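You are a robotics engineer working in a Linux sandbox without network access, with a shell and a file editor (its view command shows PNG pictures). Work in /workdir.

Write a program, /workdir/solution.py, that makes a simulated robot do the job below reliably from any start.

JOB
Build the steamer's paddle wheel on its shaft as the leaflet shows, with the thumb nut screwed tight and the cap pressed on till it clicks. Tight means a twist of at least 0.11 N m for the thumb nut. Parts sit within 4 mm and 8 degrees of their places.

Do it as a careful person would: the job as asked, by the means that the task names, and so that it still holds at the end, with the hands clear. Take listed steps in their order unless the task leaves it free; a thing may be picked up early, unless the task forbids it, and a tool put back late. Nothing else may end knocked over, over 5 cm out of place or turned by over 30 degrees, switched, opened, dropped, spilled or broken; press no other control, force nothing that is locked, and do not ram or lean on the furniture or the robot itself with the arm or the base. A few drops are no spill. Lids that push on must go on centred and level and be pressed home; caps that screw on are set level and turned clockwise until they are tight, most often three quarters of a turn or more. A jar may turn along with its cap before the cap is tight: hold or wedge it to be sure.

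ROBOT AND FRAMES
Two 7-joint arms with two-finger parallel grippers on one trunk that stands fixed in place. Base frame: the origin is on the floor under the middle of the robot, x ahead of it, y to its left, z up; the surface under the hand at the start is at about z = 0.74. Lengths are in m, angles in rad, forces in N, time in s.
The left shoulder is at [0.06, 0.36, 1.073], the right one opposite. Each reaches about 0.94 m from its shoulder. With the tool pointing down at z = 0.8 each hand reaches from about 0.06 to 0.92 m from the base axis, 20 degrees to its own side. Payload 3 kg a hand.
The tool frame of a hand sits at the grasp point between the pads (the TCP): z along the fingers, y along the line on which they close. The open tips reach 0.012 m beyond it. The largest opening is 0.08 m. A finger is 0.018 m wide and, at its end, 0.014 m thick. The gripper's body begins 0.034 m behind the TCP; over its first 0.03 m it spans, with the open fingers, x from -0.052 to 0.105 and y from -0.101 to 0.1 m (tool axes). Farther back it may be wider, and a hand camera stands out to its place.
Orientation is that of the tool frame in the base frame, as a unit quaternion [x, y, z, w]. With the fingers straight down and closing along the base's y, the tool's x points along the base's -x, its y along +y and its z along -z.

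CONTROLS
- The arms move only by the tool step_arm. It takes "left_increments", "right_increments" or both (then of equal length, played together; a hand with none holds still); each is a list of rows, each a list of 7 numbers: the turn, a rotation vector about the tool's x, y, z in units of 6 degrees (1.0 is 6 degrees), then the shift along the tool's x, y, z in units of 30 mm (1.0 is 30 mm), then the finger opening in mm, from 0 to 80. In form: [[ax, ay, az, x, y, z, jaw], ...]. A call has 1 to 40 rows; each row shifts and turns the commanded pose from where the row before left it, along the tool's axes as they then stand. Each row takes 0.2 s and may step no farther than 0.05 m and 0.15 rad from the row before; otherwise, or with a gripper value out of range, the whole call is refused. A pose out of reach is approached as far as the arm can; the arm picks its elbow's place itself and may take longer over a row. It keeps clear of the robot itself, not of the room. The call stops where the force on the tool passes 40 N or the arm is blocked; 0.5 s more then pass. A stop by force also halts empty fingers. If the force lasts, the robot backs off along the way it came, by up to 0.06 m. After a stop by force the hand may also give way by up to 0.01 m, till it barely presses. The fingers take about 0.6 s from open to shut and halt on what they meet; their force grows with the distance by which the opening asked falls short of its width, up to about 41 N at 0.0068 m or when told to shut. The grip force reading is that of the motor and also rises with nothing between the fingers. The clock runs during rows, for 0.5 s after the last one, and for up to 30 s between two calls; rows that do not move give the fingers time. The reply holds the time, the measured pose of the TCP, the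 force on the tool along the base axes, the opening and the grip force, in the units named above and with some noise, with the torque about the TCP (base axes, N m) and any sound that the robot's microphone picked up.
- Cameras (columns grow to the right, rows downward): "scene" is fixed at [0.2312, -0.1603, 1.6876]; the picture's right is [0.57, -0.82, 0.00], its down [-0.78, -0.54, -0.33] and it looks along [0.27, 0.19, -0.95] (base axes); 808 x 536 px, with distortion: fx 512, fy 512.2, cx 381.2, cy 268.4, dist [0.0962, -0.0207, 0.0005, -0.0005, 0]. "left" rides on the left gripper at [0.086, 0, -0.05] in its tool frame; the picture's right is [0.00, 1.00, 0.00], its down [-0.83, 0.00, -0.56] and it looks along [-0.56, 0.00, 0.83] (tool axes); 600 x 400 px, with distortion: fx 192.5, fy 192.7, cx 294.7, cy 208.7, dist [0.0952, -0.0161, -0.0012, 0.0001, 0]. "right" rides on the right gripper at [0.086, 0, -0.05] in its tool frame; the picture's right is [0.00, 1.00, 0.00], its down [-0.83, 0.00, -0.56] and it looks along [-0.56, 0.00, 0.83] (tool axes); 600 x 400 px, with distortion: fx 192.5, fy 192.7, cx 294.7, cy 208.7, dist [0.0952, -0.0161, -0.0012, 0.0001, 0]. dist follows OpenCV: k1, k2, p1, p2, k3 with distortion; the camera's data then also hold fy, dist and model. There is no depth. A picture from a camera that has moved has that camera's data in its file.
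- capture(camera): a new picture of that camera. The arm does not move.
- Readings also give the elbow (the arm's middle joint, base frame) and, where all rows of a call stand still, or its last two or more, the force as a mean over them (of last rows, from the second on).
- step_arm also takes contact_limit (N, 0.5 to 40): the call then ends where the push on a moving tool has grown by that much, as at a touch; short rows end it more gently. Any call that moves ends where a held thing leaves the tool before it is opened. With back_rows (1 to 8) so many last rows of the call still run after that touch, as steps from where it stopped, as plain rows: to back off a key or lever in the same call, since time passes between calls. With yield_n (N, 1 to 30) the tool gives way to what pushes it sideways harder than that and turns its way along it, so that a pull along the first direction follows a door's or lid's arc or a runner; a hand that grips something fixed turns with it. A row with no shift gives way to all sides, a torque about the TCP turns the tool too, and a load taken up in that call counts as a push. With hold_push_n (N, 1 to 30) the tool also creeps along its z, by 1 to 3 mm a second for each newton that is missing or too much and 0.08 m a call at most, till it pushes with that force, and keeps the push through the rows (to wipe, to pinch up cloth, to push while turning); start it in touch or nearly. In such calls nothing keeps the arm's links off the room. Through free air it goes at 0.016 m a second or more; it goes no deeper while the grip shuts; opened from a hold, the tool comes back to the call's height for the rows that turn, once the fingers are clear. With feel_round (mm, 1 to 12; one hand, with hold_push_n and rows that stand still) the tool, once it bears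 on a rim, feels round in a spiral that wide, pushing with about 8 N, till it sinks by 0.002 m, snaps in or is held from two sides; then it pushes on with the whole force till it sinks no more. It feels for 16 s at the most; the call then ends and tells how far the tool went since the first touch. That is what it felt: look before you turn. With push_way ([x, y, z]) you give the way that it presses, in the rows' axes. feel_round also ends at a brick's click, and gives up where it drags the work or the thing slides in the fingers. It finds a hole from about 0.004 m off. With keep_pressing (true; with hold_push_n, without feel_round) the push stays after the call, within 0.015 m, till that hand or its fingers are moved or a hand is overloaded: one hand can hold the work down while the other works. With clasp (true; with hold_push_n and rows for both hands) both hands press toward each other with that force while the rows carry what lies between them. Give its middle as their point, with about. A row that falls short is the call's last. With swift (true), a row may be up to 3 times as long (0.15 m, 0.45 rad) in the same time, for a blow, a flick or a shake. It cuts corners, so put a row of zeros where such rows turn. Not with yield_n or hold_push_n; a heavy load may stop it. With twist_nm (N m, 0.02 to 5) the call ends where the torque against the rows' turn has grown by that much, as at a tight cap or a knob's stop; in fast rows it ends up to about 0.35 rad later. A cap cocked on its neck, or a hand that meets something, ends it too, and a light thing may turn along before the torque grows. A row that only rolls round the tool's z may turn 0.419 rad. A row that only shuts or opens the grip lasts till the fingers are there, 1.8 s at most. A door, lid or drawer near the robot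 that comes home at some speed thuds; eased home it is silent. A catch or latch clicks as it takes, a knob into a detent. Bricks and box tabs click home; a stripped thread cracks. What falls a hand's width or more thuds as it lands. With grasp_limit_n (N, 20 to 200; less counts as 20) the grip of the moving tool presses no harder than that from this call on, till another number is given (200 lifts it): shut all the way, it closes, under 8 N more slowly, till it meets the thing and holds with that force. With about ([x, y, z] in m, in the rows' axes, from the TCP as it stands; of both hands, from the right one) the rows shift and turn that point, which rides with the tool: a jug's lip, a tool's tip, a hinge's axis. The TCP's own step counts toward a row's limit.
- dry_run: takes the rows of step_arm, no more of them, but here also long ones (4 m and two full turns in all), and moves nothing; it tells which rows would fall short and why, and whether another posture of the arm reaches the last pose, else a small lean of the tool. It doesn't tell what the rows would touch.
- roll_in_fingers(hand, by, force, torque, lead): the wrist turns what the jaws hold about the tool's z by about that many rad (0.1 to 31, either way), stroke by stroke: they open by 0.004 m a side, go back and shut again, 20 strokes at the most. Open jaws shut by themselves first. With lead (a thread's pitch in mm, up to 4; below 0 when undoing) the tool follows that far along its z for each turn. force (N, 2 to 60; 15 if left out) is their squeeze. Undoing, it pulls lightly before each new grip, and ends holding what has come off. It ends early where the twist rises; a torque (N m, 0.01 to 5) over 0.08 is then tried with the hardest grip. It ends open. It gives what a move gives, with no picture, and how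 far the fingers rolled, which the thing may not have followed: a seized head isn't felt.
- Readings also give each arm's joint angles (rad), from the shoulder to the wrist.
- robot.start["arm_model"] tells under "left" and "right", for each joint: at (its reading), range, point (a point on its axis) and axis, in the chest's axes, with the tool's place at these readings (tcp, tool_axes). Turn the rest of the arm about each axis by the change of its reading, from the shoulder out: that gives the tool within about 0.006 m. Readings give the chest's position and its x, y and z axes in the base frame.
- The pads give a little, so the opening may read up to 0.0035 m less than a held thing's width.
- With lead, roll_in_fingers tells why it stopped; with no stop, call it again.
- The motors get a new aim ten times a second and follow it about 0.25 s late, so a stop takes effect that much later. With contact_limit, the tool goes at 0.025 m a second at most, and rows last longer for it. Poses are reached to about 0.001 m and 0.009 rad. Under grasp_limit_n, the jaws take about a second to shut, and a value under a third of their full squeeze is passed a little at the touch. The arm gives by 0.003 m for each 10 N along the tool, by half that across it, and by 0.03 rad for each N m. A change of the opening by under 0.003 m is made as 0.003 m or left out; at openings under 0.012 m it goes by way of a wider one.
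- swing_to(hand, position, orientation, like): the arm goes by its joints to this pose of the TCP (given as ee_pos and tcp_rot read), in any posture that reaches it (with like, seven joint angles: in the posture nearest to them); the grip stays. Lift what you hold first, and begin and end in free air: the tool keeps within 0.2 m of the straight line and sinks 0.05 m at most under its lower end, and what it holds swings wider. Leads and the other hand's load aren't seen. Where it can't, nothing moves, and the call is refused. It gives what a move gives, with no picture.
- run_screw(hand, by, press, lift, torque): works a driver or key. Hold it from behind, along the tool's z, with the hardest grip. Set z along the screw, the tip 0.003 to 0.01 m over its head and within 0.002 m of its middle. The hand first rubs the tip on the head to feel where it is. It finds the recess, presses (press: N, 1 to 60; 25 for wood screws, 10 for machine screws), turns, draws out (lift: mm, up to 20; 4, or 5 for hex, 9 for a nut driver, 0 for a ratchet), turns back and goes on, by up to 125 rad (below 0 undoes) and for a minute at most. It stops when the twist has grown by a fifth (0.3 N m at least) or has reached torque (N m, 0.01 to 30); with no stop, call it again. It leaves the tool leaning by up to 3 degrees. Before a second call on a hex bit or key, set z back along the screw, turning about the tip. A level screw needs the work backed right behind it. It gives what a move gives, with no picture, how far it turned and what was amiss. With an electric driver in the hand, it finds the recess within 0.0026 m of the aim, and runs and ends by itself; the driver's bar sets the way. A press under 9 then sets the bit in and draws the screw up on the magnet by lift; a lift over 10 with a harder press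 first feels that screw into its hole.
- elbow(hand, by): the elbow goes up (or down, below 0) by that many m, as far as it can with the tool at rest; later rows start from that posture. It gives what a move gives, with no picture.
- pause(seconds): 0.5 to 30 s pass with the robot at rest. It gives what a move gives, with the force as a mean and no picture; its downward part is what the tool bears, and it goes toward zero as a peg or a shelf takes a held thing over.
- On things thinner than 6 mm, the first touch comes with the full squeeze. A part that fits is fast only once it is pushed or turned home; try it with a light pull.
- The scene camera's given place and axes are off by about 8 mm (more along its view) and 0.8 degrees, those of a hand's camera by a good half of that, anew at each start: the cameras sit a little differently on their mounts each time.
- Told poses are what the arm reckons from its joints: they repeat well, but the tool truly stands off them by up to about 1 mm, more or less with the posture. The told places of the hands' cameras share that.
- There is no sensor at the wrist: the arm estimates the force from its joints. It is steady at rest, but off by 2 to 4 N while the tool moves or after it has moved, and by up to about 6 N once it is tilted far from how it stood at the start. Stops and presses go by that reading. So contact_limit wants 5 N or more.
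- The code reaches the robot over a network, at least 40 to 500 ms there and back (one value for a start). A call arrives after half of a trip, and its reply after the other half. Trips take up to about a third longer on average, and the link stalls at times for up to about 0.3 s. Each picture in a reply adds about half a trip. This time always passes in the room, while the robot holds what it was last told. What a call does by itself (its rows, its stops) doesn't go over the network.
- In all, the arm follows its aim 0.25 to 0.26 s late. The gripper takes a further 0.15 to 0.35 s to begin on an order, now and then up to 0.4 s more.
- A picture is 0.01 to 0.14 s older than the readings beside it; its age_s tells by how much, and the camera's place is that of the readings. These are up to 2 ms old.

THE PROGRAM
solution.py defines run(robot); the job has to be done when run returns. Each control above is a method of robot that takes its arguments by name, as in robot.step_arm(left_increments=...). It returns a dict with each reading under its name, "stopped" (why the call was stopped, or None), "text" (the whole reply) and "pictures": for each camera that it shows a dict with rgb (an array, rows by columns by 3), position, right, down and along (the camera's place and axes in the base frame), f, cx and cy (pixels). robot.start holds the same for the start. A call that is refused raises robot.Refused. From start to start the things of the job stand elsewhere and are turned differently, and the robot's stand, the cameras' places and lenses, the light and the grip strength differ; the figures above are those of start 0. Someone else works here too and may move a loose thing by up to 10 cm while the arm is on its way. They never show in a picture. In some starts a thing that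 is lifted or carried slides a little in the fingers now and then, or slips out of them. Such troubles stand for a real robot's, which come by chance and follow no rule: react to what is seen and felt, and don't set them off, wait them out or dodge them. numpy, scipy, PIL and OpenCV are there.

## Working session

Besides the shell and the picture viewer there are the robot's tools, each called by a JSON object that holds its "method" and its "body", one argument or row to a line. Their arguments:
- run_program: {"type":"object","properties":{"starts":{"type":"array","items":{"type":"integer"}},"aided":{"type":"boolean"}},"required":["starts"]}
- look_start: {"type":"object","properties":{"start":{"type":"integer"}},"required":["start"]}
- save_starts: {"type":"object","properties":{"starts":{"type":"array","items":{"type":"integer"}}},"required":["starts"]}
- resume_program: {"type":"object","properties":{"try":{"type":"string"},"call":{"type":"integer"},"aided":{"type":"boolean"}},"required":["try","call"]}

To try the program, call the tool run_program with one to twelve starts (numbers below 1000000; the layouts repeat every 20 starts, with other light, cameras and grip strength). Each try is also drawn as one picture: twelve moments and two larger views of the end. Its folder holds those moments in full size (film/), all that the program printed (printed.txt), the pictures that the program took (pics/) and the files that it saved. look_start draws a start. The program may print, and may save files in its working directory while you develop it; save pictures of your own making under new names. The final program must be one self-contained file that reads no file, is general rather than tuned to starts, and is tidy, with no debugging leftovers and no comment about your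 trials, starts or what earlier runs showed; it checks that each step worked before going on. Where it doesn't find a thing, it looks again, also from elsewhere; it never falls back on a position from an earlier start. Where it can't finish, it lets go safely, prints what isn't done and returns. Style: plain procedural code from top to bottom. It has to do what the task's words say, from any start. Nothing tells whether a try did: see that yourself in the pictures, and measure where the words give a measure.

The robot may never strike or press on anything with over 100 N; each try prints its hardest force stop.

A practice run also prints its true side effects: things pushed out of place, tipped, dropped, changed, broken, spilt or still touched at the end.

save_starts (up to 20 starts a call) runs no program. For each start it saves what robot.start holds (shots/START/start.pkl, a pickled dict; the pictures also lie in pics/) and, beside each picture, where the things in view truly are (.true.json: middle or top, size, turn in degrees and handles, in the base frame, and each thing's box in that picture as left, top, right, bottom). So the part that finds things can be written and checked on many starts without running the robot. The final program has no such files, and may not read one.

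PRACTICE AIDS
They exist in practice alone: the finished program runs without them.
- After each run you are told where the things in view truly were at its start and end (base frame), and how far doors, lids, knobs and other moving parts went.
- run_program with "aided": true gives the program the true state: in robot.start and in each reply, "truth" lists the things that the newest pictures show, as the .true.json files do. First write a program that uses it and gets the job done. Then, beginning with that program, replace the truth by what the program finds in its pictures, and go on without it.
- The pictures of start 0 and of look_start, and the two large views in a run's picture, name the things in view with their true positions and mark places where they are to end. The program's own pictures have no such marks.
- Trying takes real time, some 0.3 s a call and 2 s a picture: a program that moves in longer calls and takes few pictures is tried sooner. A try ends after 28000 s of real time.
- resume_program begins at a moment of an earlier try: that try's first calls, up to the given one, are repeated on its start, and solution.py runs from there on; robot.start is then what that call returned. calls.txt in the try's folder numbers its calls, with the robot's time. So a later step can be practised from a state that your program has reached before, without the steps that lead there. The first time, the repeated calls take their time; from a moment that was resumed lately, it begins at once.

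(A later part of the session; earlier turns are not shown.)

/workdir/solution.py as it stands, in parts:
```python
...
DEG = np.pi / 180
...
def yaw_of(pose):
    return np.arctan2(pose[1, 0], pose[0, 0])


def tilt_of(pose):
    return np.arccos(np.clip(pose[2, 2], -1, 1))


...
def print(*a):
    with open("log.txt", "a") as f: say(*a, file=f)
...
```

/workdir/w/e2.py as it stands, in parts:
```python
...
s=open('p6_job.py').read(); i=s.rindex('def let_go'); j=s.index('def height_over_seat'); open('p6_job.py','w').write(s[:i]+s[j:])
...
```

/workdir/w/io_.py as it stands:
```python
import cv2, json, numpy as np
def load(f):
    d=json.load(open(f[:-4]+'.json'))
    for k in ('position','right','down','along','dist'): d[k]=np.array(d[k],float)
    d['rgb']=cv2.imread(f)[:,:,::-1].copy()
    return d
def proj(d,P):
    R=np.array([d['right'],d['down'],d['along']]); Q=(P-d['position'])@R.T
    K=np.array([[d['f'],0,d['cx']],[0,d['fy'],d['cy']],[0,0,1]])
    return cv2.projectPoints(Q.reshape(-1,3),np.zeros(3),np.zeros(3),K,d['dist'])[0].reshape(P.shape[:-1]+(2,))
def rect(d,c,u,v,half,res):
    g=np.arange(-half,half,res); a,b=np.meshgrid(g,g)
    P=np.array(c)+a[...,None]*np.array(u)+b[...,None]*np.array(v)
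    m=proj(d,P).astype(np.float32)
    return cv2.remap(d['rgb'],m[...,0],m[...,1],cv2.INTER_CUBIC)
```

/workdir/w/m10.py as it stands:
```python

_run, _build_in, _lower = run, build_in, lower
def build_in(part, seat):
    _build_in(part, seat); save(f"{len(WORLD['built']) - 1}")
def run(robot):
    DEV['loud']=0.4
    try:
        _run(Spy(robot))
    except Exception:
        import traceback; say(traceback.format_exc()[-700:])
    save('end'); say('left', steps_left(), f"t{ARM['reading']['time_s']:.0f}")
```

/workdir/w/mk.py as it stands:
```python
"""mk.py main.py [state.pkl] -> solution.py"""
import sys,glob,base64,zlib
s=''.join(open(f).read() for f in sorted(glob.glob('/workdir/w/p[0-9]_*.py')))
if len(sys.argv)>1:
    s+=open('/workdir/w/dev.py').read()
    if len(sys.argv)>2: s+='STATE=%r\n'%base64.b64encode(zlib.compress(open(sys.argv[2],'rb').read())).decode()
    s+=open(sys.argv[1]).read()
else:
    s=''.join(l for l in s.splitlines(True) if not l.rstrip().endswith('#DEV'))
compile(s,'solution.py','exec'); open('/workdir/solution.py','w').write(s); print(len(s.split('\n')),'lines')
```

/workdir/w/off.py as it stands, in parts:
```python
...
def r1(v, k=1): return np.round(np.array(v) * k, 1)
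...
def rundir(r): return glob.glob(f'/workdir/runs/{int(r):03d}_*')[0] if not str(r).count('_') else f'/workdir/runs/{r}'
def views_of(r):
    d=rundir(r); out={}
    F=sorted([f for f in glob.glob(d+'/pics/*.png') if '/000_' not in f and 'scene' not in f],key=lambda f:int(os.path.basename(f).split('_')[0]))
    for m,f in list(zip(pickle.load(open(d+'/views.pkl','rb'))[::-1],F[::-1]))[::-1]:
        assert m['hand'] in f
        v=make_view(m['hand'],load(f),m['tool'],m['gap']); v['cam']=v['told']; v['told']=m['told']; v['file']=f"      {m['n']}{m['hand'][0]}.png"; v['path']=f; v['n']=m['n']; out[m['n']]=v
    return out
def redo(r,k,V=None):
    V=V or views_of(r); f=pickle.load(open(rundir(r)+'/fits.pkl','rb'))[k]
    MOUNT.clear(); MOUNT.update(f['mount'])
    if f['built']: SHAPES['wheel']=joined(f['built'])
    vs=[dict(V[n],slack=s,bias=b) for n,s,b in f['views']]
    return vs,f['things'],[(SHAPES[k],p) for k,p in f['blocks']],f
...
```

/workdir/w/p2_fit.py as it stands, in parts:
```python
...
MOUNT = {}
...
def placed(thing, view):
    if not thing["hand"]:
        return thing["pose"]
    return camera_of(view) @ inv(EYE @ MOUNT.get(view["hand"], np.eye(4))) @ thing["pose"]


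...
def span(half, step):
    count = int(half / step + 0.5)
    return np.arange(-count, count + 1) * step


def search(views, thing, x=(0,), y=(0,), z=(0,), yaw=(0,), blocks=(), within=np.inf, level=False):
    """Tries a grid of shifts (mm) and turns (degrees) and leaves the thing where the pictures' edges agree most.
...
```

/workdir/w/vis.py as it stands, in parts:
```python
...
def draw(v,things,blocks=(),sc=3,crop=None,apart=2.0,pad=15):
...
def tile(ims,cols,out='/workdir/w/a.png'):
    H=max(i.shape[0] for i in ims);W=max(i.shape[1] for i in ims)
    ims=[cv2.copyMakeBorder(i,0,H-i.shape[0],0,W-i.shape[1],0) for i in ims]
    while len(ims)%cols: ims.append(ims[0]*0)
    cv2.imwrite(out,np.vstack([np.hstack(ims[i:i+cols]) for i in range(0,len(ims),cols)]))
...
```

```bash
cd /workdir/w; sed -i 's/format_exc()\[-700:\]/format_exc()[-300:]/' m10.py; python3 mk.py m10.py; cat > lg.sh <<'EOF'
#!/bin/bash
# condensed log
grep -v "^#[0-9]* t[0-9]* step_arm . {'contact_limit': [0-9]*} .*gf[0-9]* $" /workdir/runs/$1/log.txt | cut -c1-${2:-170}
EOF
chmod +x lg.sh
```

```text
1814 lines
```

{"method": "run_program", "body": {
  "starts": [401,403],
  "aided": true
}}

```text
start 401: the program ran to its end; ended at 683 s after 376 calls; force stops 0; side effects: none; picture: runs/028_start401/film.png
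truly, at the start (base frame, m): wheel shaft stand middle [0.634, 0.161, 0.827], turned 9.0 degrees; wheel rim middle [0.472, 0.376, 0.758], turned -89.0 degrees; wheel rim middle [0.64, 0.368, 0.758], turned 79.0 degrees; spacer sleeve middle [0.472, 0.251, 0.773], turned -21.0 degrees; paddle board middle [0.509, -0.06, 0.787], turned -89.0 degrees; paddle board middle [0.569, -0.059, 0.787], turned -89.0 degrees; paddle board middle [0.629, -0.059, 0.787], turned -89.0 degrees; paddle board middle [0.689, -0.058, 0.787], turned -89.0 degrees; paddle board middle [0.51, -0.132, 0.787], turned -89.0 degrees; paddle board middle [0.57, -0.131, 0.787], turned -89.0 degrees; paddle board middle [0.63, -0.131, 0.787], turned -89.0 degrees; paddle board middle [0.69, -0.13, 0.787], turned -89.0 degrees; belt pulley middle [0.487, 0.092, 0.755], turned 146.0 degrees; thrust collar middle [0.642, 0.245, 0.754], turned 14.0 degrees; thumb nut middle [0.464, 0.157, 0.756], turned -10.0 degrees; shaft cap middle [0.524, 0.16, 0.757], turned -133.0 degrees
truly, at the end (base frame, m): wheel shaft stand middle [0.579, 0.185, 0.827], turned -170.0 degrees; wheel rim middle [0.579, 0.185, 0.856], turned -171.0 degrees; wheel rim middle [0.579, 0.185, 0.784], turned -169.0 degrees; spacer sleeve middle [0.579, 0.185, 0.817], turned 155.0 degrees; paddle board middle [0.539, 0.211, 0.811], turned 147.0 degrees; paddle board middle [0.589, 0.138, 0.811], turned -79.0 degrees; paddle board middle [0.619, 0.158, 0.811], turned -34.0 degrees; paddle board middle [0.57, 0.232, 0.811], turned 101.0 degrees; paddle board middle [0.532, 0.175, 0.811], turned -169.0 degrees; paddle board middle [0.553, 0.145, 0.811], turned -124.0 degrees; paddle board middle [0.627, 0.195, 0.811], turned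 11.0 degrees; paddle board middle [0.606, 0.225, 0.811], turned 56.0 degrees; belt pulley middle [0.487, 0.092, 0.755], turned 146.0 degrees; thrust collar middle [0.642, 0.245, 0.754], turned 14.0 degrees; thumb nut middle [0.464, 0.157, 0.756], turned -10.0 degrees; shaft cap middle [0.524, 0.16, 0.757], turned -133.0 degrees
#295 Setback: the top rim does not sit in its place.
#341 Setback: the stand is not where it was put.
left ['top rim', 'pulley', 'collar', 'nut', 'cap'] t683

start 403: the program ran to its end; ended at 971 s after 424 calls; force stops 0; side effects: none; picture: runs/028_start403/film.png
truly, at the start (base frame, m): wheel shaft stand middle [0.569, -0.021, 0.827], turned 83.0 degrees; wheel rim middle [0.547, 0.192, 0.758], turned -90.0 degrees; wheel rim middle [0.701, 0.197, 0.758], turned -6.0 degrees; spacer sleeve middle [0.708, -0.092, 0.773], turned -114.0 degrees; paddle board middle [0.535, -0.226, 0.787], turned -90.0 degrees; paddle board middle [0.595, -0.226, 0.787], turned -90.0 degrees; paddle board middle [0.655, -0.226, 0.787], turned -90.0 degrees; paddle board middle [0.715, -0.226, 0.787], turned -90.0 degrees; paddle board middle [0.535, -0.298, 0.787], turned -90.0 degrees; paddle board middle [0.595, -0.298, 0.787], turned -90.0 degrees; paddle board middle [0.655, -0.298, 0.787], turned -90.0 degrees; paddle board middle [0.715, -0.298, 0.787], turned -90.0 degrees; belt pulley middle [0.739, 0.055, 0.755], turned -14.0 degrees; thrust collar middle [0.751, -0.071, 0.754], turned -29.0 degrees; thumb nut middle [0.652, -0.026, 0.756], turned -105.0 degrees; shaft cap middle [0.503, 0.073, 0.757], turned 127.0 degrees
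truly, at the end (base frame, m): wheel shaft stand middle [0.569, -0.019, 0.827], turned -14.0 degrees; wheel rim middle [0.569, -0.019, 0.784], turned 164.0 degrees; wheel rim middle [0.569, -0.019, 0.85], turned -15.0 degrees; spacer sleeve middle [0.569, -0.02, 0.817], turned 165.0 degrees; paddle board middle [0.611, 0.004, 0.811], turned 30.0 degrees; paddle board middle [0.546, 0.022, 0.811], turned 120.0 degrees; paddle board middle [0.593, -0.061, 0.811], turned -60.0 degrees; paddle board middle [0.557, -0.065, 0.811], turned -105.0 degrees; paddle board middle [0.615, -0.032, 0.811], turned -15.0 degrees; paddle board middle [0.582, 0.027, 0.811], turned 75.0 degrees; paddle board middle [0.523, -0.006, 0.811], turned 165.0 degrees; paddle board middle [0.528, -0.043, 0.811], turned -151.0 degrees; belt pulley middle [0.569, -0.019, 0.865], turned -104.0 degrees; thrust collar middle [0.57, -0.019, 0.876], turned 31.0 degrees; thumb nut middle [0.569, -0.019, 0.889], turned 164.0 degrees; shaft cap middle [0.569, -0.019, 0.905], turned -113.0 degrees
left [] t971
```

```bash
cd /workdir/w; ./lg.sh 028_start401 | grep -v "^== \|grasp paddle\|lowered paddle" | tail -50; echo; ./lg.sh 028_start403 | grep -v "^== \|grasp paddle\|lowered paddle"
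```

```text
  grasp rim left 0.0 False 25 [640.5 368.4 769.    0.   -0.  -33.2]
#44 t90 step_arm l {'contact_limit': 7} p[633.8 161.6 888.3] F[ 1.4 -0.4  0.7] Tz0.07 gap24.9 gf36 stopped in row 32 (left hand): the force on the tool changed by as much
  lowered rim 118.1 of 105.0 nudge 0.0 0
#45 t92 step_arm l {'contact_limit': 14} p[634.  161.6 887.9] F[ 0.3 -1.   0.8] Tz0.14 gap24.9 gf36 stopped in row 7 (left hand): the force on the tool changed by as much
  lowered rim 117.7 of 105.0 nudge 0.0 0
  lowered rim 105.6 of 105.0 nudge 0.0 5
  on wheel [ 0.1 -0.1 -0.6  0.   0.5  2.5] 84.3
  grasp sleeve left 0.2 False 22 [471.7 250.9 798.    0.    0.  -60. ]
  lowered sleeve 77.1 of 76.0 nudge 0.0 0
  on wheel [ 0.8 -0.2 -1.7  1.2 -0.2  0.1] 90.3
  on wheel [-0.  -0.   0.1 -0.1  0.  -0. ] 91.2
  on wheel [ 0.1  0.7 -0.2  0.5  0.1 -0. ] 93.5
  on wheel [-0.  -0.2  0.2 -0.3 -0.3 -0.4] 91.2
  on wheel [ 0.1 -0.1 -0.3  0.  -0.1  0.5] 85.7
  move wheel right [0. 0. 0.] 180.0
  on wheel [ 0.2 -0.   0.1 -0.   0.2  0.1] 79.9
  on wheel [ 0.1  0.5 -0.1  0.3 -0.2 -0.3] 88.7
  on wheel [ 0.2  0.1  0.  -0.1 -0.1 -0.7] 90.7
  on wheel [-0.2  0.2  0.1  0.1 -0.1  0.4] 88.7
  grasp rim left 0.7 False 25 [472.1 376.3 769.    0.    0.  -21.3]
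  lean 0.0 20.6
  lean 0.0 24.0
  lean 0.0 29.3
  lean 0.0 29.5
  lean 0.0 24.1
  lean 0.0 23.1
  lean 0.0 23.0
  lean 0.0 29.5
  TRUTH #283 rim held at [635. 162. 925.] off [ 0.3  0.2 -4.7] tilt 1
  lowered rim 103.7 of 105.0 nudge 0.0 0
  on wheel [ 0.2 -0.2  5.3  0.   0.2 -2.6] 86.8
  on wheel [-0.2 -0.1  5.8 -0.  -0.  -2.5] 82.7
Setback: the top rim does not sit in its place.
  lost ['rim']
  hunted rim [634.4 161.9 844.4] [634.7 161.8 856.7] 0.1 [57.4 86. ] truth off [-0.7  0.2 -0.7] tilt 0
  move wheel left [-56.1  23.3   0. ] 0.0
  TRUTH #341 rim at [579. 185. 856.] off [-55.7  23.2  -0.7] tilt 0
Setback: the stand is not where it was put.
  lost ['rim']
  hunted rim [579.7 184.8 844.4] [579.3 185.1 844.8] 180.0 [60.5 84.6] truth off [-0.3 -0.1 11.2] tilt 0
Stopped: there is no room to take the rim.
Not fitted: top rim, pulley, collar, nut, cap.

  grasp rim left 0.1 False 25 [547.2 192.  769.   -0.   -0.  -67.5]
#44 t100 step_arm l {'contact_limit': 7} p[569.1 -21.2 888.1] F[1.3 0.5 0.7] Tz0.04 gap24.8 gf44 stopped in row 33 (left hand): the force on the tool changed by as much a
  lowered rim 117.7 of 105.0 nudge 0.0 0
#45 t102 step_arm l {'contact_limit': 14} p[569.1 -21.3 885.2] F[ 1.5  0.5 -2.5] Tz0.02 gap24.8 gf44 stopped in row 9 (left hand): the force on the tool changed by as muc
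  lowered rim 114.8 of 105.0 nudge 0.0 0
  on wheel [ 0.  -0.5 -1.   0.7  0.6 -4.7] 84.7
  grasp sleeve right 0.4 False 22 [708.2 -92.1 798.   -0.    0.   60. ]
  slide [ 0.   0.   1.5 -0.   0.  -0. ]
#67 t141 step_arm r {'contact_limit': 7} p[570.  -20.5 916.7] F[-0.4 -0.2 -2.1] Tz0.04 gap21.0 gf44 stopped in row 24 (right hand): the force on the tool changed by as mu
  lowered sleeve 117.7 of 76.0 nudge 0.0 0
  lowered sleeve 77.2 of 76.0 nudge 0.0 0
  on wheel [ 0.2  0.9 -0.9 -0.7  0.2 -0. ] 77.1
  on wheel [ 0.3  0.4 -0.2  0.3 -0.1 -1.3] 95.1
  on wheel [-0.2 -0.   0.2 -0.1 -0.1  0.2] 96.3
  on wheel [-0.  -0.2  0.2 -0.1 -0.2  0.8] 95.1
  on wheel [ 0.2 -0.   0.1 -0.1 -0.3  0.2] 89.4
  on wheel [-0.3 -0.2  0.3 -0.2 -0.2  0.7] 79.4
  on wheel [-0.1 -0.1 -0.1 -0.1  0.1 -0.3] 86.2
  move wheel right [0. 0. 0.] -90.0
  on wheel [-0.2  0.1  0.2  0.  -0.1 -0.5] 95.9
  on wheel [ 0.2  0.  -0.2 -0.1  0.3  0.2] 95.8
  grasp rim left 0.4 False 25 [701.2 197.  769.    0.    0.  -73.1]
  lean 0.0 26.7
  lean 0.0 26.5
  lean 0.0 19.5
  lean 0.0 25.9
  lean 0.0 27.5
  lean 0.0 25.1
  lean 0.0 23.9
  lean 0.0 25.0
  lowered rim 103.3 of 105.0 nudge 0.0 0
  on wheel [ 0.  -0.3  0.1  0.1  0.2  0.1] 79.0
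  grasp pulley left 0.1 False 44 [739.3  54.8 763.5   0.    0.  -30.8]
  lowered pulley 110.9 of 110.5 nudge 0.0 0
  on wheel [ 0.1  0.3  0.4  1.1 -0.8  0. ] 83.2
  grasp collar right 0.4 False 22 [751.3 -70.9 763.    0.    0.   15. ]
  lowered collar 123.5 of 122.0 nudge 0.0 0
  on wheel [-0.1  0.  -0.4  0.1 -0.3 -0. ] 64.4
  move wheel right [-56.1  23.3   0. ] 0.0
  grasp nut right 0.1 False 26 [652.3 -25.9 766.   -0.   -0.  165. ]
  lowered nut 140.3 of 139.5 nudge 0.0 0
#362 t756 roll_in_fingers r {'by': 25, 'lead': 1.25, 'force': 15, 'torque': 0.16} p[513.9   1.1 903.2] F[-1.1  0.  -1.4] Tz-0.02 gap40.5 gf0  fingers rolled: 18.85 stroke
#363 t821 roll_in_fingers r {'by': 25, 'lead': 1.25, 'force': 15, 'torque': 0.16} p[513.7   0.3 900.6] F[-0.2  0.1 -0.9] Tz0.11 gap39.5 gf0  fingers rolled: 15.708 stroke
#364 t848 roll_in_fingers r {'by': 25, 'lead': 1.25, 'force': 15, 'torque': 0.16} p[513.8   0.  900.4] F[-0.9 -1.  -1.2] Tz0.08 gap40.5 gf0 the twist at the wrist rose to
  TRUTH #368 paddle at [556.  24. 811.] off [ 3.6 -6.1 -0.8] tilt 0
  TRUTH #368 paddle at [491.  44. 811.] off [ 5.9  4.6 -0.8] tilt 0
  TRUTH #368 paddle at [537. -40. 811.] off [-6.1 -2.8 -0.8] tilt 0
  TRUTH #368 paddle at [500. -44. 811.] off [-7.5  2.5 -0.8] tilt 0
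  TRUTH #368 paddle at [560. -12. 811.] off [-1.7 -6.5 -0.8] tilt 0
  TRUTH #368 paddle at [528.  48. 811.] off [ 7.3 -0.6 -0.8] tilt 0
  TRUTH #368 paddle at [468.  15. 811.] off [ 1.4  7.3 -0.8] tilt 0
  TRUTH #368 paddle at [472. -21. 811.] off [-3.8  6.9 -0.8] tilt 0
  tighten 5 -8.6
  twist [6. 5.] [2. 3.]
  on wheel [-0.4  0.1  0.8 -0.4 -0.8  0.1] 82.8
  move wheel right [ 29.1 -70.2   0. ] 0.0
  grasp cap right 0.2 False 16 [503.4  73.1 764.5  -0.    0.  -45. ]
  lowered cap 149.7 of 149.5 nudge 0.0 0
#407 t942 step_arm r {'contact_limit': 12} p[544.3 -68.1 913.1] F[-1.4 -0.4 -0.8] Tz-0.07 gap14.8 gf44 stopped in row 6 (right hand): the force on the tool changed by as 
  cap 12 148.1
  on wheel [ 0.6 -0.4 -0.   0.1 -0.2 -0.1] 86.0
  move wheel right [26.  49.2  0. ] 0.0
The paddle wheel is built.
```

```bash
cd /workdir/w; grep -h "roll_in" ../runs/028_start403/log.txt | cut -c60-600; echo; for d in ../runs/023_*; do grep -h -A12 "twist at the wrist" $d/log.txt | grep "twist\|tighten" | sed 's/.*twist at the wrist/ROSE/' | cut -c1-150 | tr '\n' ';'; echo; done
```

```text
': 15, 'torque': 0.16} p[513.9   1.1 903.2] F[-1.1  0.  -1.4] Tz-0.02 gap40.5 gf0  fingers rolled: 18.85 strokes: 7
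': 15, 'torque': 0.16} p[513.7   0.3 900.6] F[-0.2  0.1 -0.9] Tz0.11 gap39.5 gf0  fingers rolled: 15.708 strokes: 6
': 15, 'torque': 0.16} p[513.8   0.  900.4] F[-0.9 -1.  -1.2] Tz0.08 gap40.5 gf0 the twist at the wrist rose to the torque asked for fingers rolled: 2.548 strokes: 3 stopped: the twist at the wrist rose to the torque asked for


ROSE rose to the torque asked for;  tighten 5 -2.4;  tighten -10 -14.9;


ROSE rose to the torque asked for;  tighten 5 17.6;

ROSE rose to the torque asked for;  tighten 5 -4.6;
ROSE rose to the torque asked for;  tighten 5 -6.5;
ROSE rose to the torque asked for;  tighten 5 -8.1;
ROSE rose to the torque asked for;  tighten 5 -4.1;  tighten -10 -14.9;
ROSE rose to the torque asked for;  tighten 5 -11.2;
```

```bash
cd /workdir/w; cat > t65.py <<'EOF'
from off import *
r=sys.argv[1]; lo,hi=int(sys.argv[2]),int(sys.argv[3]); show_=[int(a) for a in sys.argv[4:]]
V=views_of(r); F=pickle.load(open(rundir(r)+'/fits.pkl','rb'))
ims=[]
for k,f in enumerate(F):
    if lo<=f['views'][-1][0]<=hi :
        vs,th,bl,f=redo(r,k,V)
        print(k,[v['n'] for v in vs][-3:],*[f"| {t['kind']} y{yaw_of(placed(t,vs[-1]))/DEG:.1f} t{tilt_of(placed(t,vs[-1]))/DEG:.1f} {r1(placed(t,vs[-1])[:3,3],1000)} m{t['match']:.2f}" for t in th])
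        if f['views'][-1][0] in show_: ims.append(draw(vs[-1],th,bl,700))
if ims: tile(ims,2)
EOF
python3 t65.py 028_start401 262 296 283 289; grep -n "#28[0-9]" ../runs/028_start401/log.txt | cut -c1-150
```

```text
117 [264, 267] | wheel y-169.2 t0.0 [634.8 161.3 750.3] m0.82
118 [272] | rim y1.2 t0.0 [472.6 376.4 750.1] m0.82
119 [272, 275] | rim y1.2 t0.0 [472.7 376.4 750.3] m0.80
120 [281] | wheel y-169.4 t0.0 [634.8 161.6 750.2] m0.76 | rim y-79.2 t0.3 [635.5 161.6 937. ] m0.92
121 [281, 283] | wheel y-169.4 t0.0 [634.8 161.7 750.1] m0.72 | rim y-79.2 t0.4 [634.7 161.7 920.7] m0.60
122 [288] | wheel y-169.3 t0.0 [634.8 161.8 750.1] m0.86 | rim y-81.8 t0.2 [634.6 161.7 847.9] m0.87
123 [292, 295] | wheel y-169.2 t0.0 [634.9 161.8 750.1] m0.84
124 [292, 295] | wheel y-169.3 t0.0 [634.8 161.7 749.9] m0.82 | rim y-81.8 t0.0 [634.7 161.9 847.7] m0.83
152:#280 t455 step_arm l {'contact_limit': 12} p[635.5 161.3 956.9] F[ 1.5 -1.5  0.4] Tz0.01 gap24.9 gf36 
153:#282 t458 step_arm l {'contact_limit': 8} p[634.7 161.5 940.6] F[ 1.7 -1.1  1.9] Tz-0.02 gap24.6 gf36 
154:  TRUTH #283 rim held at [635. 162. 925.] off [ 0.3  0.2 -4.7] tilt 1
155:#284 t460 step_arm l {'contact_limit': 8} p[634.8 161.4 931.2] F[ 0.3 -0.5 -0.2] Tz0.01 gap24.4 gf36 
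156:#285 t468 step_arm l {'contact_limit': 7} p[634.4 161.1 873.7] F[ 1.5 -0.8 -1.2] Tz-0.02 gap24.4 gf36 
```

View /workdir/w/a.png

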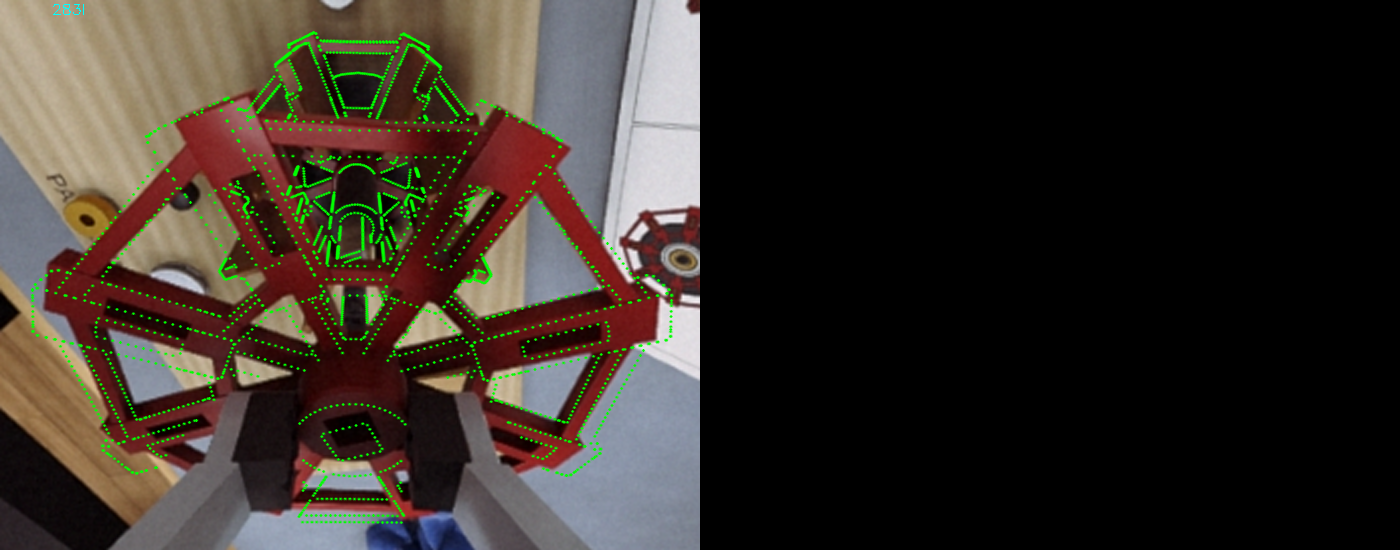

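```bash
cd /workdir/w; cat t49.py | head -30; python3 -c "
import pickle; s=pickle.load(open('slides.pkl','rb')); print(type(s),len(s)); print(str(s[0])[:600])"; grep -h "TRUTH.*held" ../runs/02[0-8]_*/log.txt | cut -c1-90 | head -50
```

```text
from off import *
R=[]
for d in sorted(glob.glob('/workdir/runs/024_*')):
    log=pickle.load(open(d+'/drops.pkl','rb')); old=true_things(int(d[-3:])); old=[(t['kind'],t['pose'][:2,3],0) for t in old]; row=[]
    for i,L in enumerate(log):
        now={}
        for t in L['truth']:
            k=NAMES.get(t['name'])
            if k: now[(k,)+tuple(t['centre'])]=t
        for key,t in now.items():
            if not any(k==key[0] and np.linalg.norm(p-key[1:3])<0.003 and abs(tl-t['tilt'])<3 for k,p,tl in old) and key[0]!='stand':
                row.append(f"{i}{key[0][:3]}:z{t['centre'][2]*1000-749:.0f}/t{t['tilt']:.0f}")
        old=[(k[0],np.array(k[1:3]),t['tilt']) for k,t in now.items()]+old
    print(d[-3:],*row)
print(t)
<class 'list'> 371
('202', b'\xe1\x904\xf1=\xad\xd8\xbf\xc3\xfb\xb5\xe1\x8f\x86\xed\xbf\xeeC+\x05\x0c\xacU?\x00`\x19\xd5\xce{\x11\xbf/\xde3\xca\x8d\x86\xed\xbf]\x9b\xf17E\xad\xd8?\xbc\x9e\xb6\x86\x07\x97X?\xa0\x08\xcb;\xa3y\xff\xbe\x06\xd6\xd1\xd4v\x0b_\xbf\x8f\x8b\x1c\xfd\xb0\x07E\xbfg\x9d\xa7\xcd\xfb\xff\xef\xbf\xa0&\x95\x1f_\xc7\x94?\x00\x00\x00\x00\x00\x00\x00\x00\x00\x00\x00\x00\x00\x00\x00\x00\x00\x00\x00\x00\x00\x00\x00\x00\x00\x00\x00\x00\x00\x00\xf0?', {'hand': 'right', 'told': array([[-0.81364602,  0.48568668,  0.31951307,  0.40444224],
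       [ 0.58135   ,  0.67641259,  0.45221476, -0.11386731],
     
  TRUTH #84 paddle held at [604. 121. 831.] off [-1.1 -2.1 -1.5] tilt 0
  TRUTH #122 paddle held at [587. 153. 846.] off [ 0.2 -1.4 -2.5] tilt 0
  TRUTH #79 sleeve held at [680.  87. 962.] off [0.9 1.9 0.3] tilt 3
  TRUTH #81 sleeve held at [680.  87. 946.] off [0.5 2.7 0.4] tilt 3
  TRUTH #85 sleeve held at [679.  87. 964.] off [0.2 2.8 1.4] tilt 4
  TRUTH #87 sleeve held at [679.  88. 948.] off [0.6 3.8 1.8] tilt 4
  TRUTH #91 sleeve held at [679.  89. 964.] off [0.3 3.9 2.9] tilt 6
  TRUTH #88 paddle held at [599.  67. 847.] off [-2.6 -4.2 -0.8] tilt 0
  TRUTH #90 paddle held at [600.  67. 832.] off [-1.3 -3.9  0.4] tilt 0
  TRUTH #155 paddle held at [475.  -2. 964.] off [ 0.8  0.2 -8.7] tilt 1
  TRUTH #157 paddle held at [474.   0. 839.] off [ 0.   0.7 -9. ] tilt 2
  TRUTH #159 paddle held at [474.  -1. 823.] off [ 0.1  0.9 -8.3] tilt 2
  TRUTH #183 paddle held at [ 349. -420. 1015.] off [-2.9 -0.4 -8. ] tilt 19
  TRUTH #194 paddle held at [474.  -1. 963.] off [ 0.3  0.3 -8.3] tilt 1
  TRUTH #196 paddle held at [473.  -2. 836.] off [ -0.1  -0.3 -11.8] tilt 1
  TRUTH #335 pulley held at [612. 147. 942.] off [-0.3  4.6 -0. ] tilt 1
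  TRUTH #337 pulley held at [612. 147. 926.] off [-0.4  4.5 -1.2] tilt 0
  TRUTH #360 pulley held at [ 356.  420. 1041.] off [-4.8 -0.3 -0.5] tilt 2
  TRUTH #430 pulley held at [ 360.  420. 1041.] off [-0.8 -0.1 -0.8] tilt 179
  TRUTH #427 pulley held at [523. 159. 942.] off [-0.6  0.5 -1.1] tilt 2
  TRUTH #429 pulley held at [523. 160. 926.] off [-0.4  0.8 -0.6] tilt 2
  TRUTH #40 rim held at [707. -39. 943.] off [-0.5 -0.  -2.9] tilt 1
  TRUTH #104 paddle held at [730. -84. 964.] off [ 0.3 -0.4 -9. ] tilt 2
  TRUTH #106 paddle held at [730. -84. 839.] off [-0.3 -0.7 -8.5] tilt 2
  TRUTH #108 paddle held at [730. -83. 823.] off [ 0.1 -0.3 -9.1] tilt 2
  TRUTH #120 paddle held at [728. -83. 839.] off [-0.1 -0.3 -8.6] tilt 2
  TRUTH #132 paddle held at [ 349. -420. 1016.] off [-2.9  0.3 -8.5] tilt 19
  TRUTH #143 paddle held at [728. -83. 964.] off [-0.3 -0.2 -9.2] tilt 1
  TRUTH #147 paddle held at [728. -84. 823.] off [ 0.1 -0.1 -8.6] tilt 1
  TRUTH #221 paddle held at [727. -82. 960.] off [ -0.8   0.9 -13. ] tilt 0
  TRUTH #223 paddle held at [728. -82. 834.] off [ -0.1   0.5 -12.6] tilt 0
  TRUTH #225 paddle held at [727. -82. 819.] off [ -0.6   1.9 -12.1] tilt 0
  TRUTH #262 paddle held at [726. -82. 830.] off [ -1.2   1.7 -17. ] tilt 2
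  TRUTH #271 paddle held at [727. -80. 816.] off [ -1.7   2.8 -16.1] tilt 3
  TRUTH #288 paddle held at [ 348. -419. 1005.] off [ -3.5   0.6 -19.4] tilt 15
  TRUTH #299 paddle held at [727. -79. 954.] off [ -1.6   3.6 -19.3] tilt 3
  TRUTH #301 paddle held at [728. -80. 828.] off [ -1.7   3.4 -20. ] tilt 3
  TRUTH #303 paddle held at [729. -79. 815.] off [ -1.5   3.5 -20.1] tilt 4
  TRUTH #312 pulley held at [580. 119. 943.] off [0.2 1.5 0.2] tilt 2
  TRUTH #514 nut held at [591. 128. 889.] off [0.9 3.  0.7] tilt 0
  TRUTH #133 paddle held at [576.  95. 963.] off [ 0.5 -0.5 -8.9] tilt 1
  TRUTH #135 paddle held at [575.  96. 838.] off [ 0.3 -0.3 -8.8] tilt 1
  TRUTH #137 paddle held at [575.  96. 823.] off [ 0.3 -0.4 -8.4] tilt 0
  TRUTH #161 paddle held at [ 349. -420. 1014.] off [-2.4 -0.3 -9. ] tilt 18
  TRUTH #172 paddle held at [575.  95. 965.] off [-0.4  0.3 -8.4] tilt 0
  TRUTH #252 paddle held at [577.  94. 836.] off [  1.1  -0.1 -10.9] tilt 3
  TRUTH #135 paddle held at [ 501.   11. 1015.] off [-1.1 -0.8 -0.8] tilt 161
  TRUTH #420 paddle held at [ 502.  -17. 1083.] off [-1.4 -1.4  0.7] tilt 153
  TRUTH #498 paddle held at [ 494.  -17. 1082.] off [-0.6 -0.5  0.5] tilt 153
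  TRUTH #576 paddle held at [ 506.  -12. 1084.] off [-0.1 -1.3  0.7] tilt 20
```

```bash
cd /workdir/w; grep -l slides.pkl *.py; cat $(grep -l slides.pkl *.py | tail -2) | cut -c1-260
```

```text
t43.py
t44.py
t48.py
from off import *
import itertools
D=pickle.load(open('slides.pkl','rb')); Z=np.arange(-13,3.1,0.5); res={}
for key,g in itertools.groupby(D,key=lambda d:d[1]):
    S=[]
    for r,_,v,p,M in g:
        MOUNT.update(M); v['smooth']=cv2.GaussianBlur(v['rgb'].astype(np.float32),(0,0),0.5); v['bias']=np.zeros(2)
        S.append(search([v],dict(p),z=Z,level=True)[0]); n=v['n']
    S=np.array(S); m=S.mean(0); b=Z[m.argmax()]; rival=m[abs(Z-b)>2].max()
    res.setdefault(p['kind'],[]).append((r,n,Z[S.argmax(1)].tolist(),b,round(m.max(),2),round(rival,2)))
for k,a in res.items():
    print(k,len(a),'best',np.percentile([x[3] for x in a],[10,50,90]),'score',np.percentile([x[4] for x in a],[0,50]),'margin',np.percentile([x[4]-x[5] for x in a],[0,10,50]).round(2))
    for x in a:
        if max(abs(np.array(x[2])))>1.6: print('   ',*x)
from off import *
import itertools
D=pickle.load(open('slides.pkl','rb')); Z=np.arange(-13,3.1,0.5); res={}
for key,g in itertools.groupby(D,key=lambda d:d[1]):
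    vs=[]
    for r,_,v,p,M in g:
        MOUNT.update(M); v['smooth']=cv2.GaussianBlur(v['rgb'].astype(np.float32),(0,0),0.5); v['bias']=np.zeros(2); vs.append(v)
    if p['kind']!='paddle' or len(vs)<3: continue
    q=dict(p,pose=p['grip'] if 'grip' in p else p['pose']); g0=q['pose']; search(vs,q,z=Z,level=True); s=(inv(g0)@q['pose'])[2,3]
    fit(vs,[loosen(q,1.5,0.2,1,0.3,1.5,1)],reaches=(2,1.5,1.5))
    res.setdefault(r,[]).append(np.r_[s*1000,sm(inv(g0)@q['pose'])[[0,2,4]],apply(inv(g0)@q['pose'],(0,0,.036))[0]*1000])
for r,a in res.items():
    a=np.array(a); ok=abs(a[:,0])<3
    print(r,ok.sum(),'mean',a[ok].mean(0).round(1),'sd',a[ok].std(0).round(1),'slid',a[~ok].round(1).tolist())
```

```bash
cd /workdir/w; cat > t68.py <<'EOF'
from off import *
import itertools
D=pickle.load(open('slides.pkl','rb')); Z=np.arange(-13,3.1,0.5)
def tables(vs,p):
    Y=span(12*(p['kind'] in('rim','pulley')),1.5)
    return p['kind'],Y,[search([v],dict(p),z=Z,yaw=Y,level=True) for v in vs]
R=[]
for key,g in itertools.groupby(D,key=lambda d:d[1]):
    vs=[]
    for r,_,v,p,M in g:
        MOUNT.update(M); v['smooth']=cv2.GaussianBlur(v['rgb'].astype(np.float32),(0,0),0.5); v['bias']=np.zeros(2); vs.append(v)
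    R.append((r,[v['n'] for v in vs],*tables(vs,dict(p,pose=p.get('grip',p['pose'])))))
for d in sorted(glob.glob('../runs/02[78]_*')):
    r=os.path.basename(d); V=views_of(r); F=pickle.load(open(d+'/fits.pkl','rb'))
    H=[(f['things'][1],f['views'][-1][0],f['mount']) for f in F if len(f['things'])==2 and f['things'][1]['hand'] and 'grip' in f['things'][1]]
    for key,g in itertools.groupby(H,key=lambda h:h[0]['grip'].tobytes()):
        g=list(g); MOUNT.update(g[0][2]); R.append((r,[h[1] for h in g],*tables([V[h[1]] for h in g],dict(g[0][0],pose=g[0][0]['grip']))))
pickle.dump(R,open('tables.pkl','wb'))
EOF
python3 t68.py; cat > t69.py <<'EOF'
import pickle,numpy as np,sys
R=pickle.load(open('tables.pkl','rb')); Z=np.arange(-13,3.1,0.5); cap=float(sys.argv[1]); n=0
for r,ns,kind,Y,T in R:
    out=[]
    for a,b in zip(T,T[1:]):
        i,j=np.unravel_index((b+np.maximum(a,a.max()-cap)).argmax(),b.shape); n+=1
        out.append((float(Z[j]),float(Y[i]),'NEW' if a[i,j]<a.max()-cap else '',round(float(b[i,j]-b[len(Y)//2,26]),2)))
    if any(abs(o[0])>1.4 or o[1] or o[2] for o in out): print(r[-3:],ns[0],kind,*[f"{o[0]}/{o[1]}{o[2]}({o[3]})" for o in out[:6]])
print(n)
EOF
python3 t69.py 0.08
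```

```text
202 155 paddle -7.0/0.0(0.21) -7.0/0.0(0.27)
205 279 rim -1.0/-1.5(0.15)
205 299 pulley 0.0/-1.5(0.0) 0.0/-1.5(0.0)
205 405 pulley 0.5/6.0(0.02) -0.5/10.5(0.04)
210 40 rim -1.0/1.5(0.14)
210 104 paddle -7.5/0.0(0.35) -7.5/0.0(0.33)
216 138 paddle 0.0/0.0(0.0) 1.0/0.0NEW(0.13)
216 216 paddle 0.5/0.0(0.01) 1.5/0.0NEW(0.08)
219 133 paddle -7.5/0.0(0.13) -7.5/0.0(0.2)
402 42 rim -1.5/-3.0(0.18) -1.5/-3.0(0.19) -1.5/-3.0(0.18)
403 76 sleeve 1.5/0.0(0.16)
404 56 rim 0.5/1.5(0.05)
410 40 rim -1.0/1.5(0.12)
410 62 sleeve 2.0/0.0(0.15)
401 281 rim -3.0/-3.0NEW(0.31)
403 63 sleeve 1.5/0.0(0.15)
303
```

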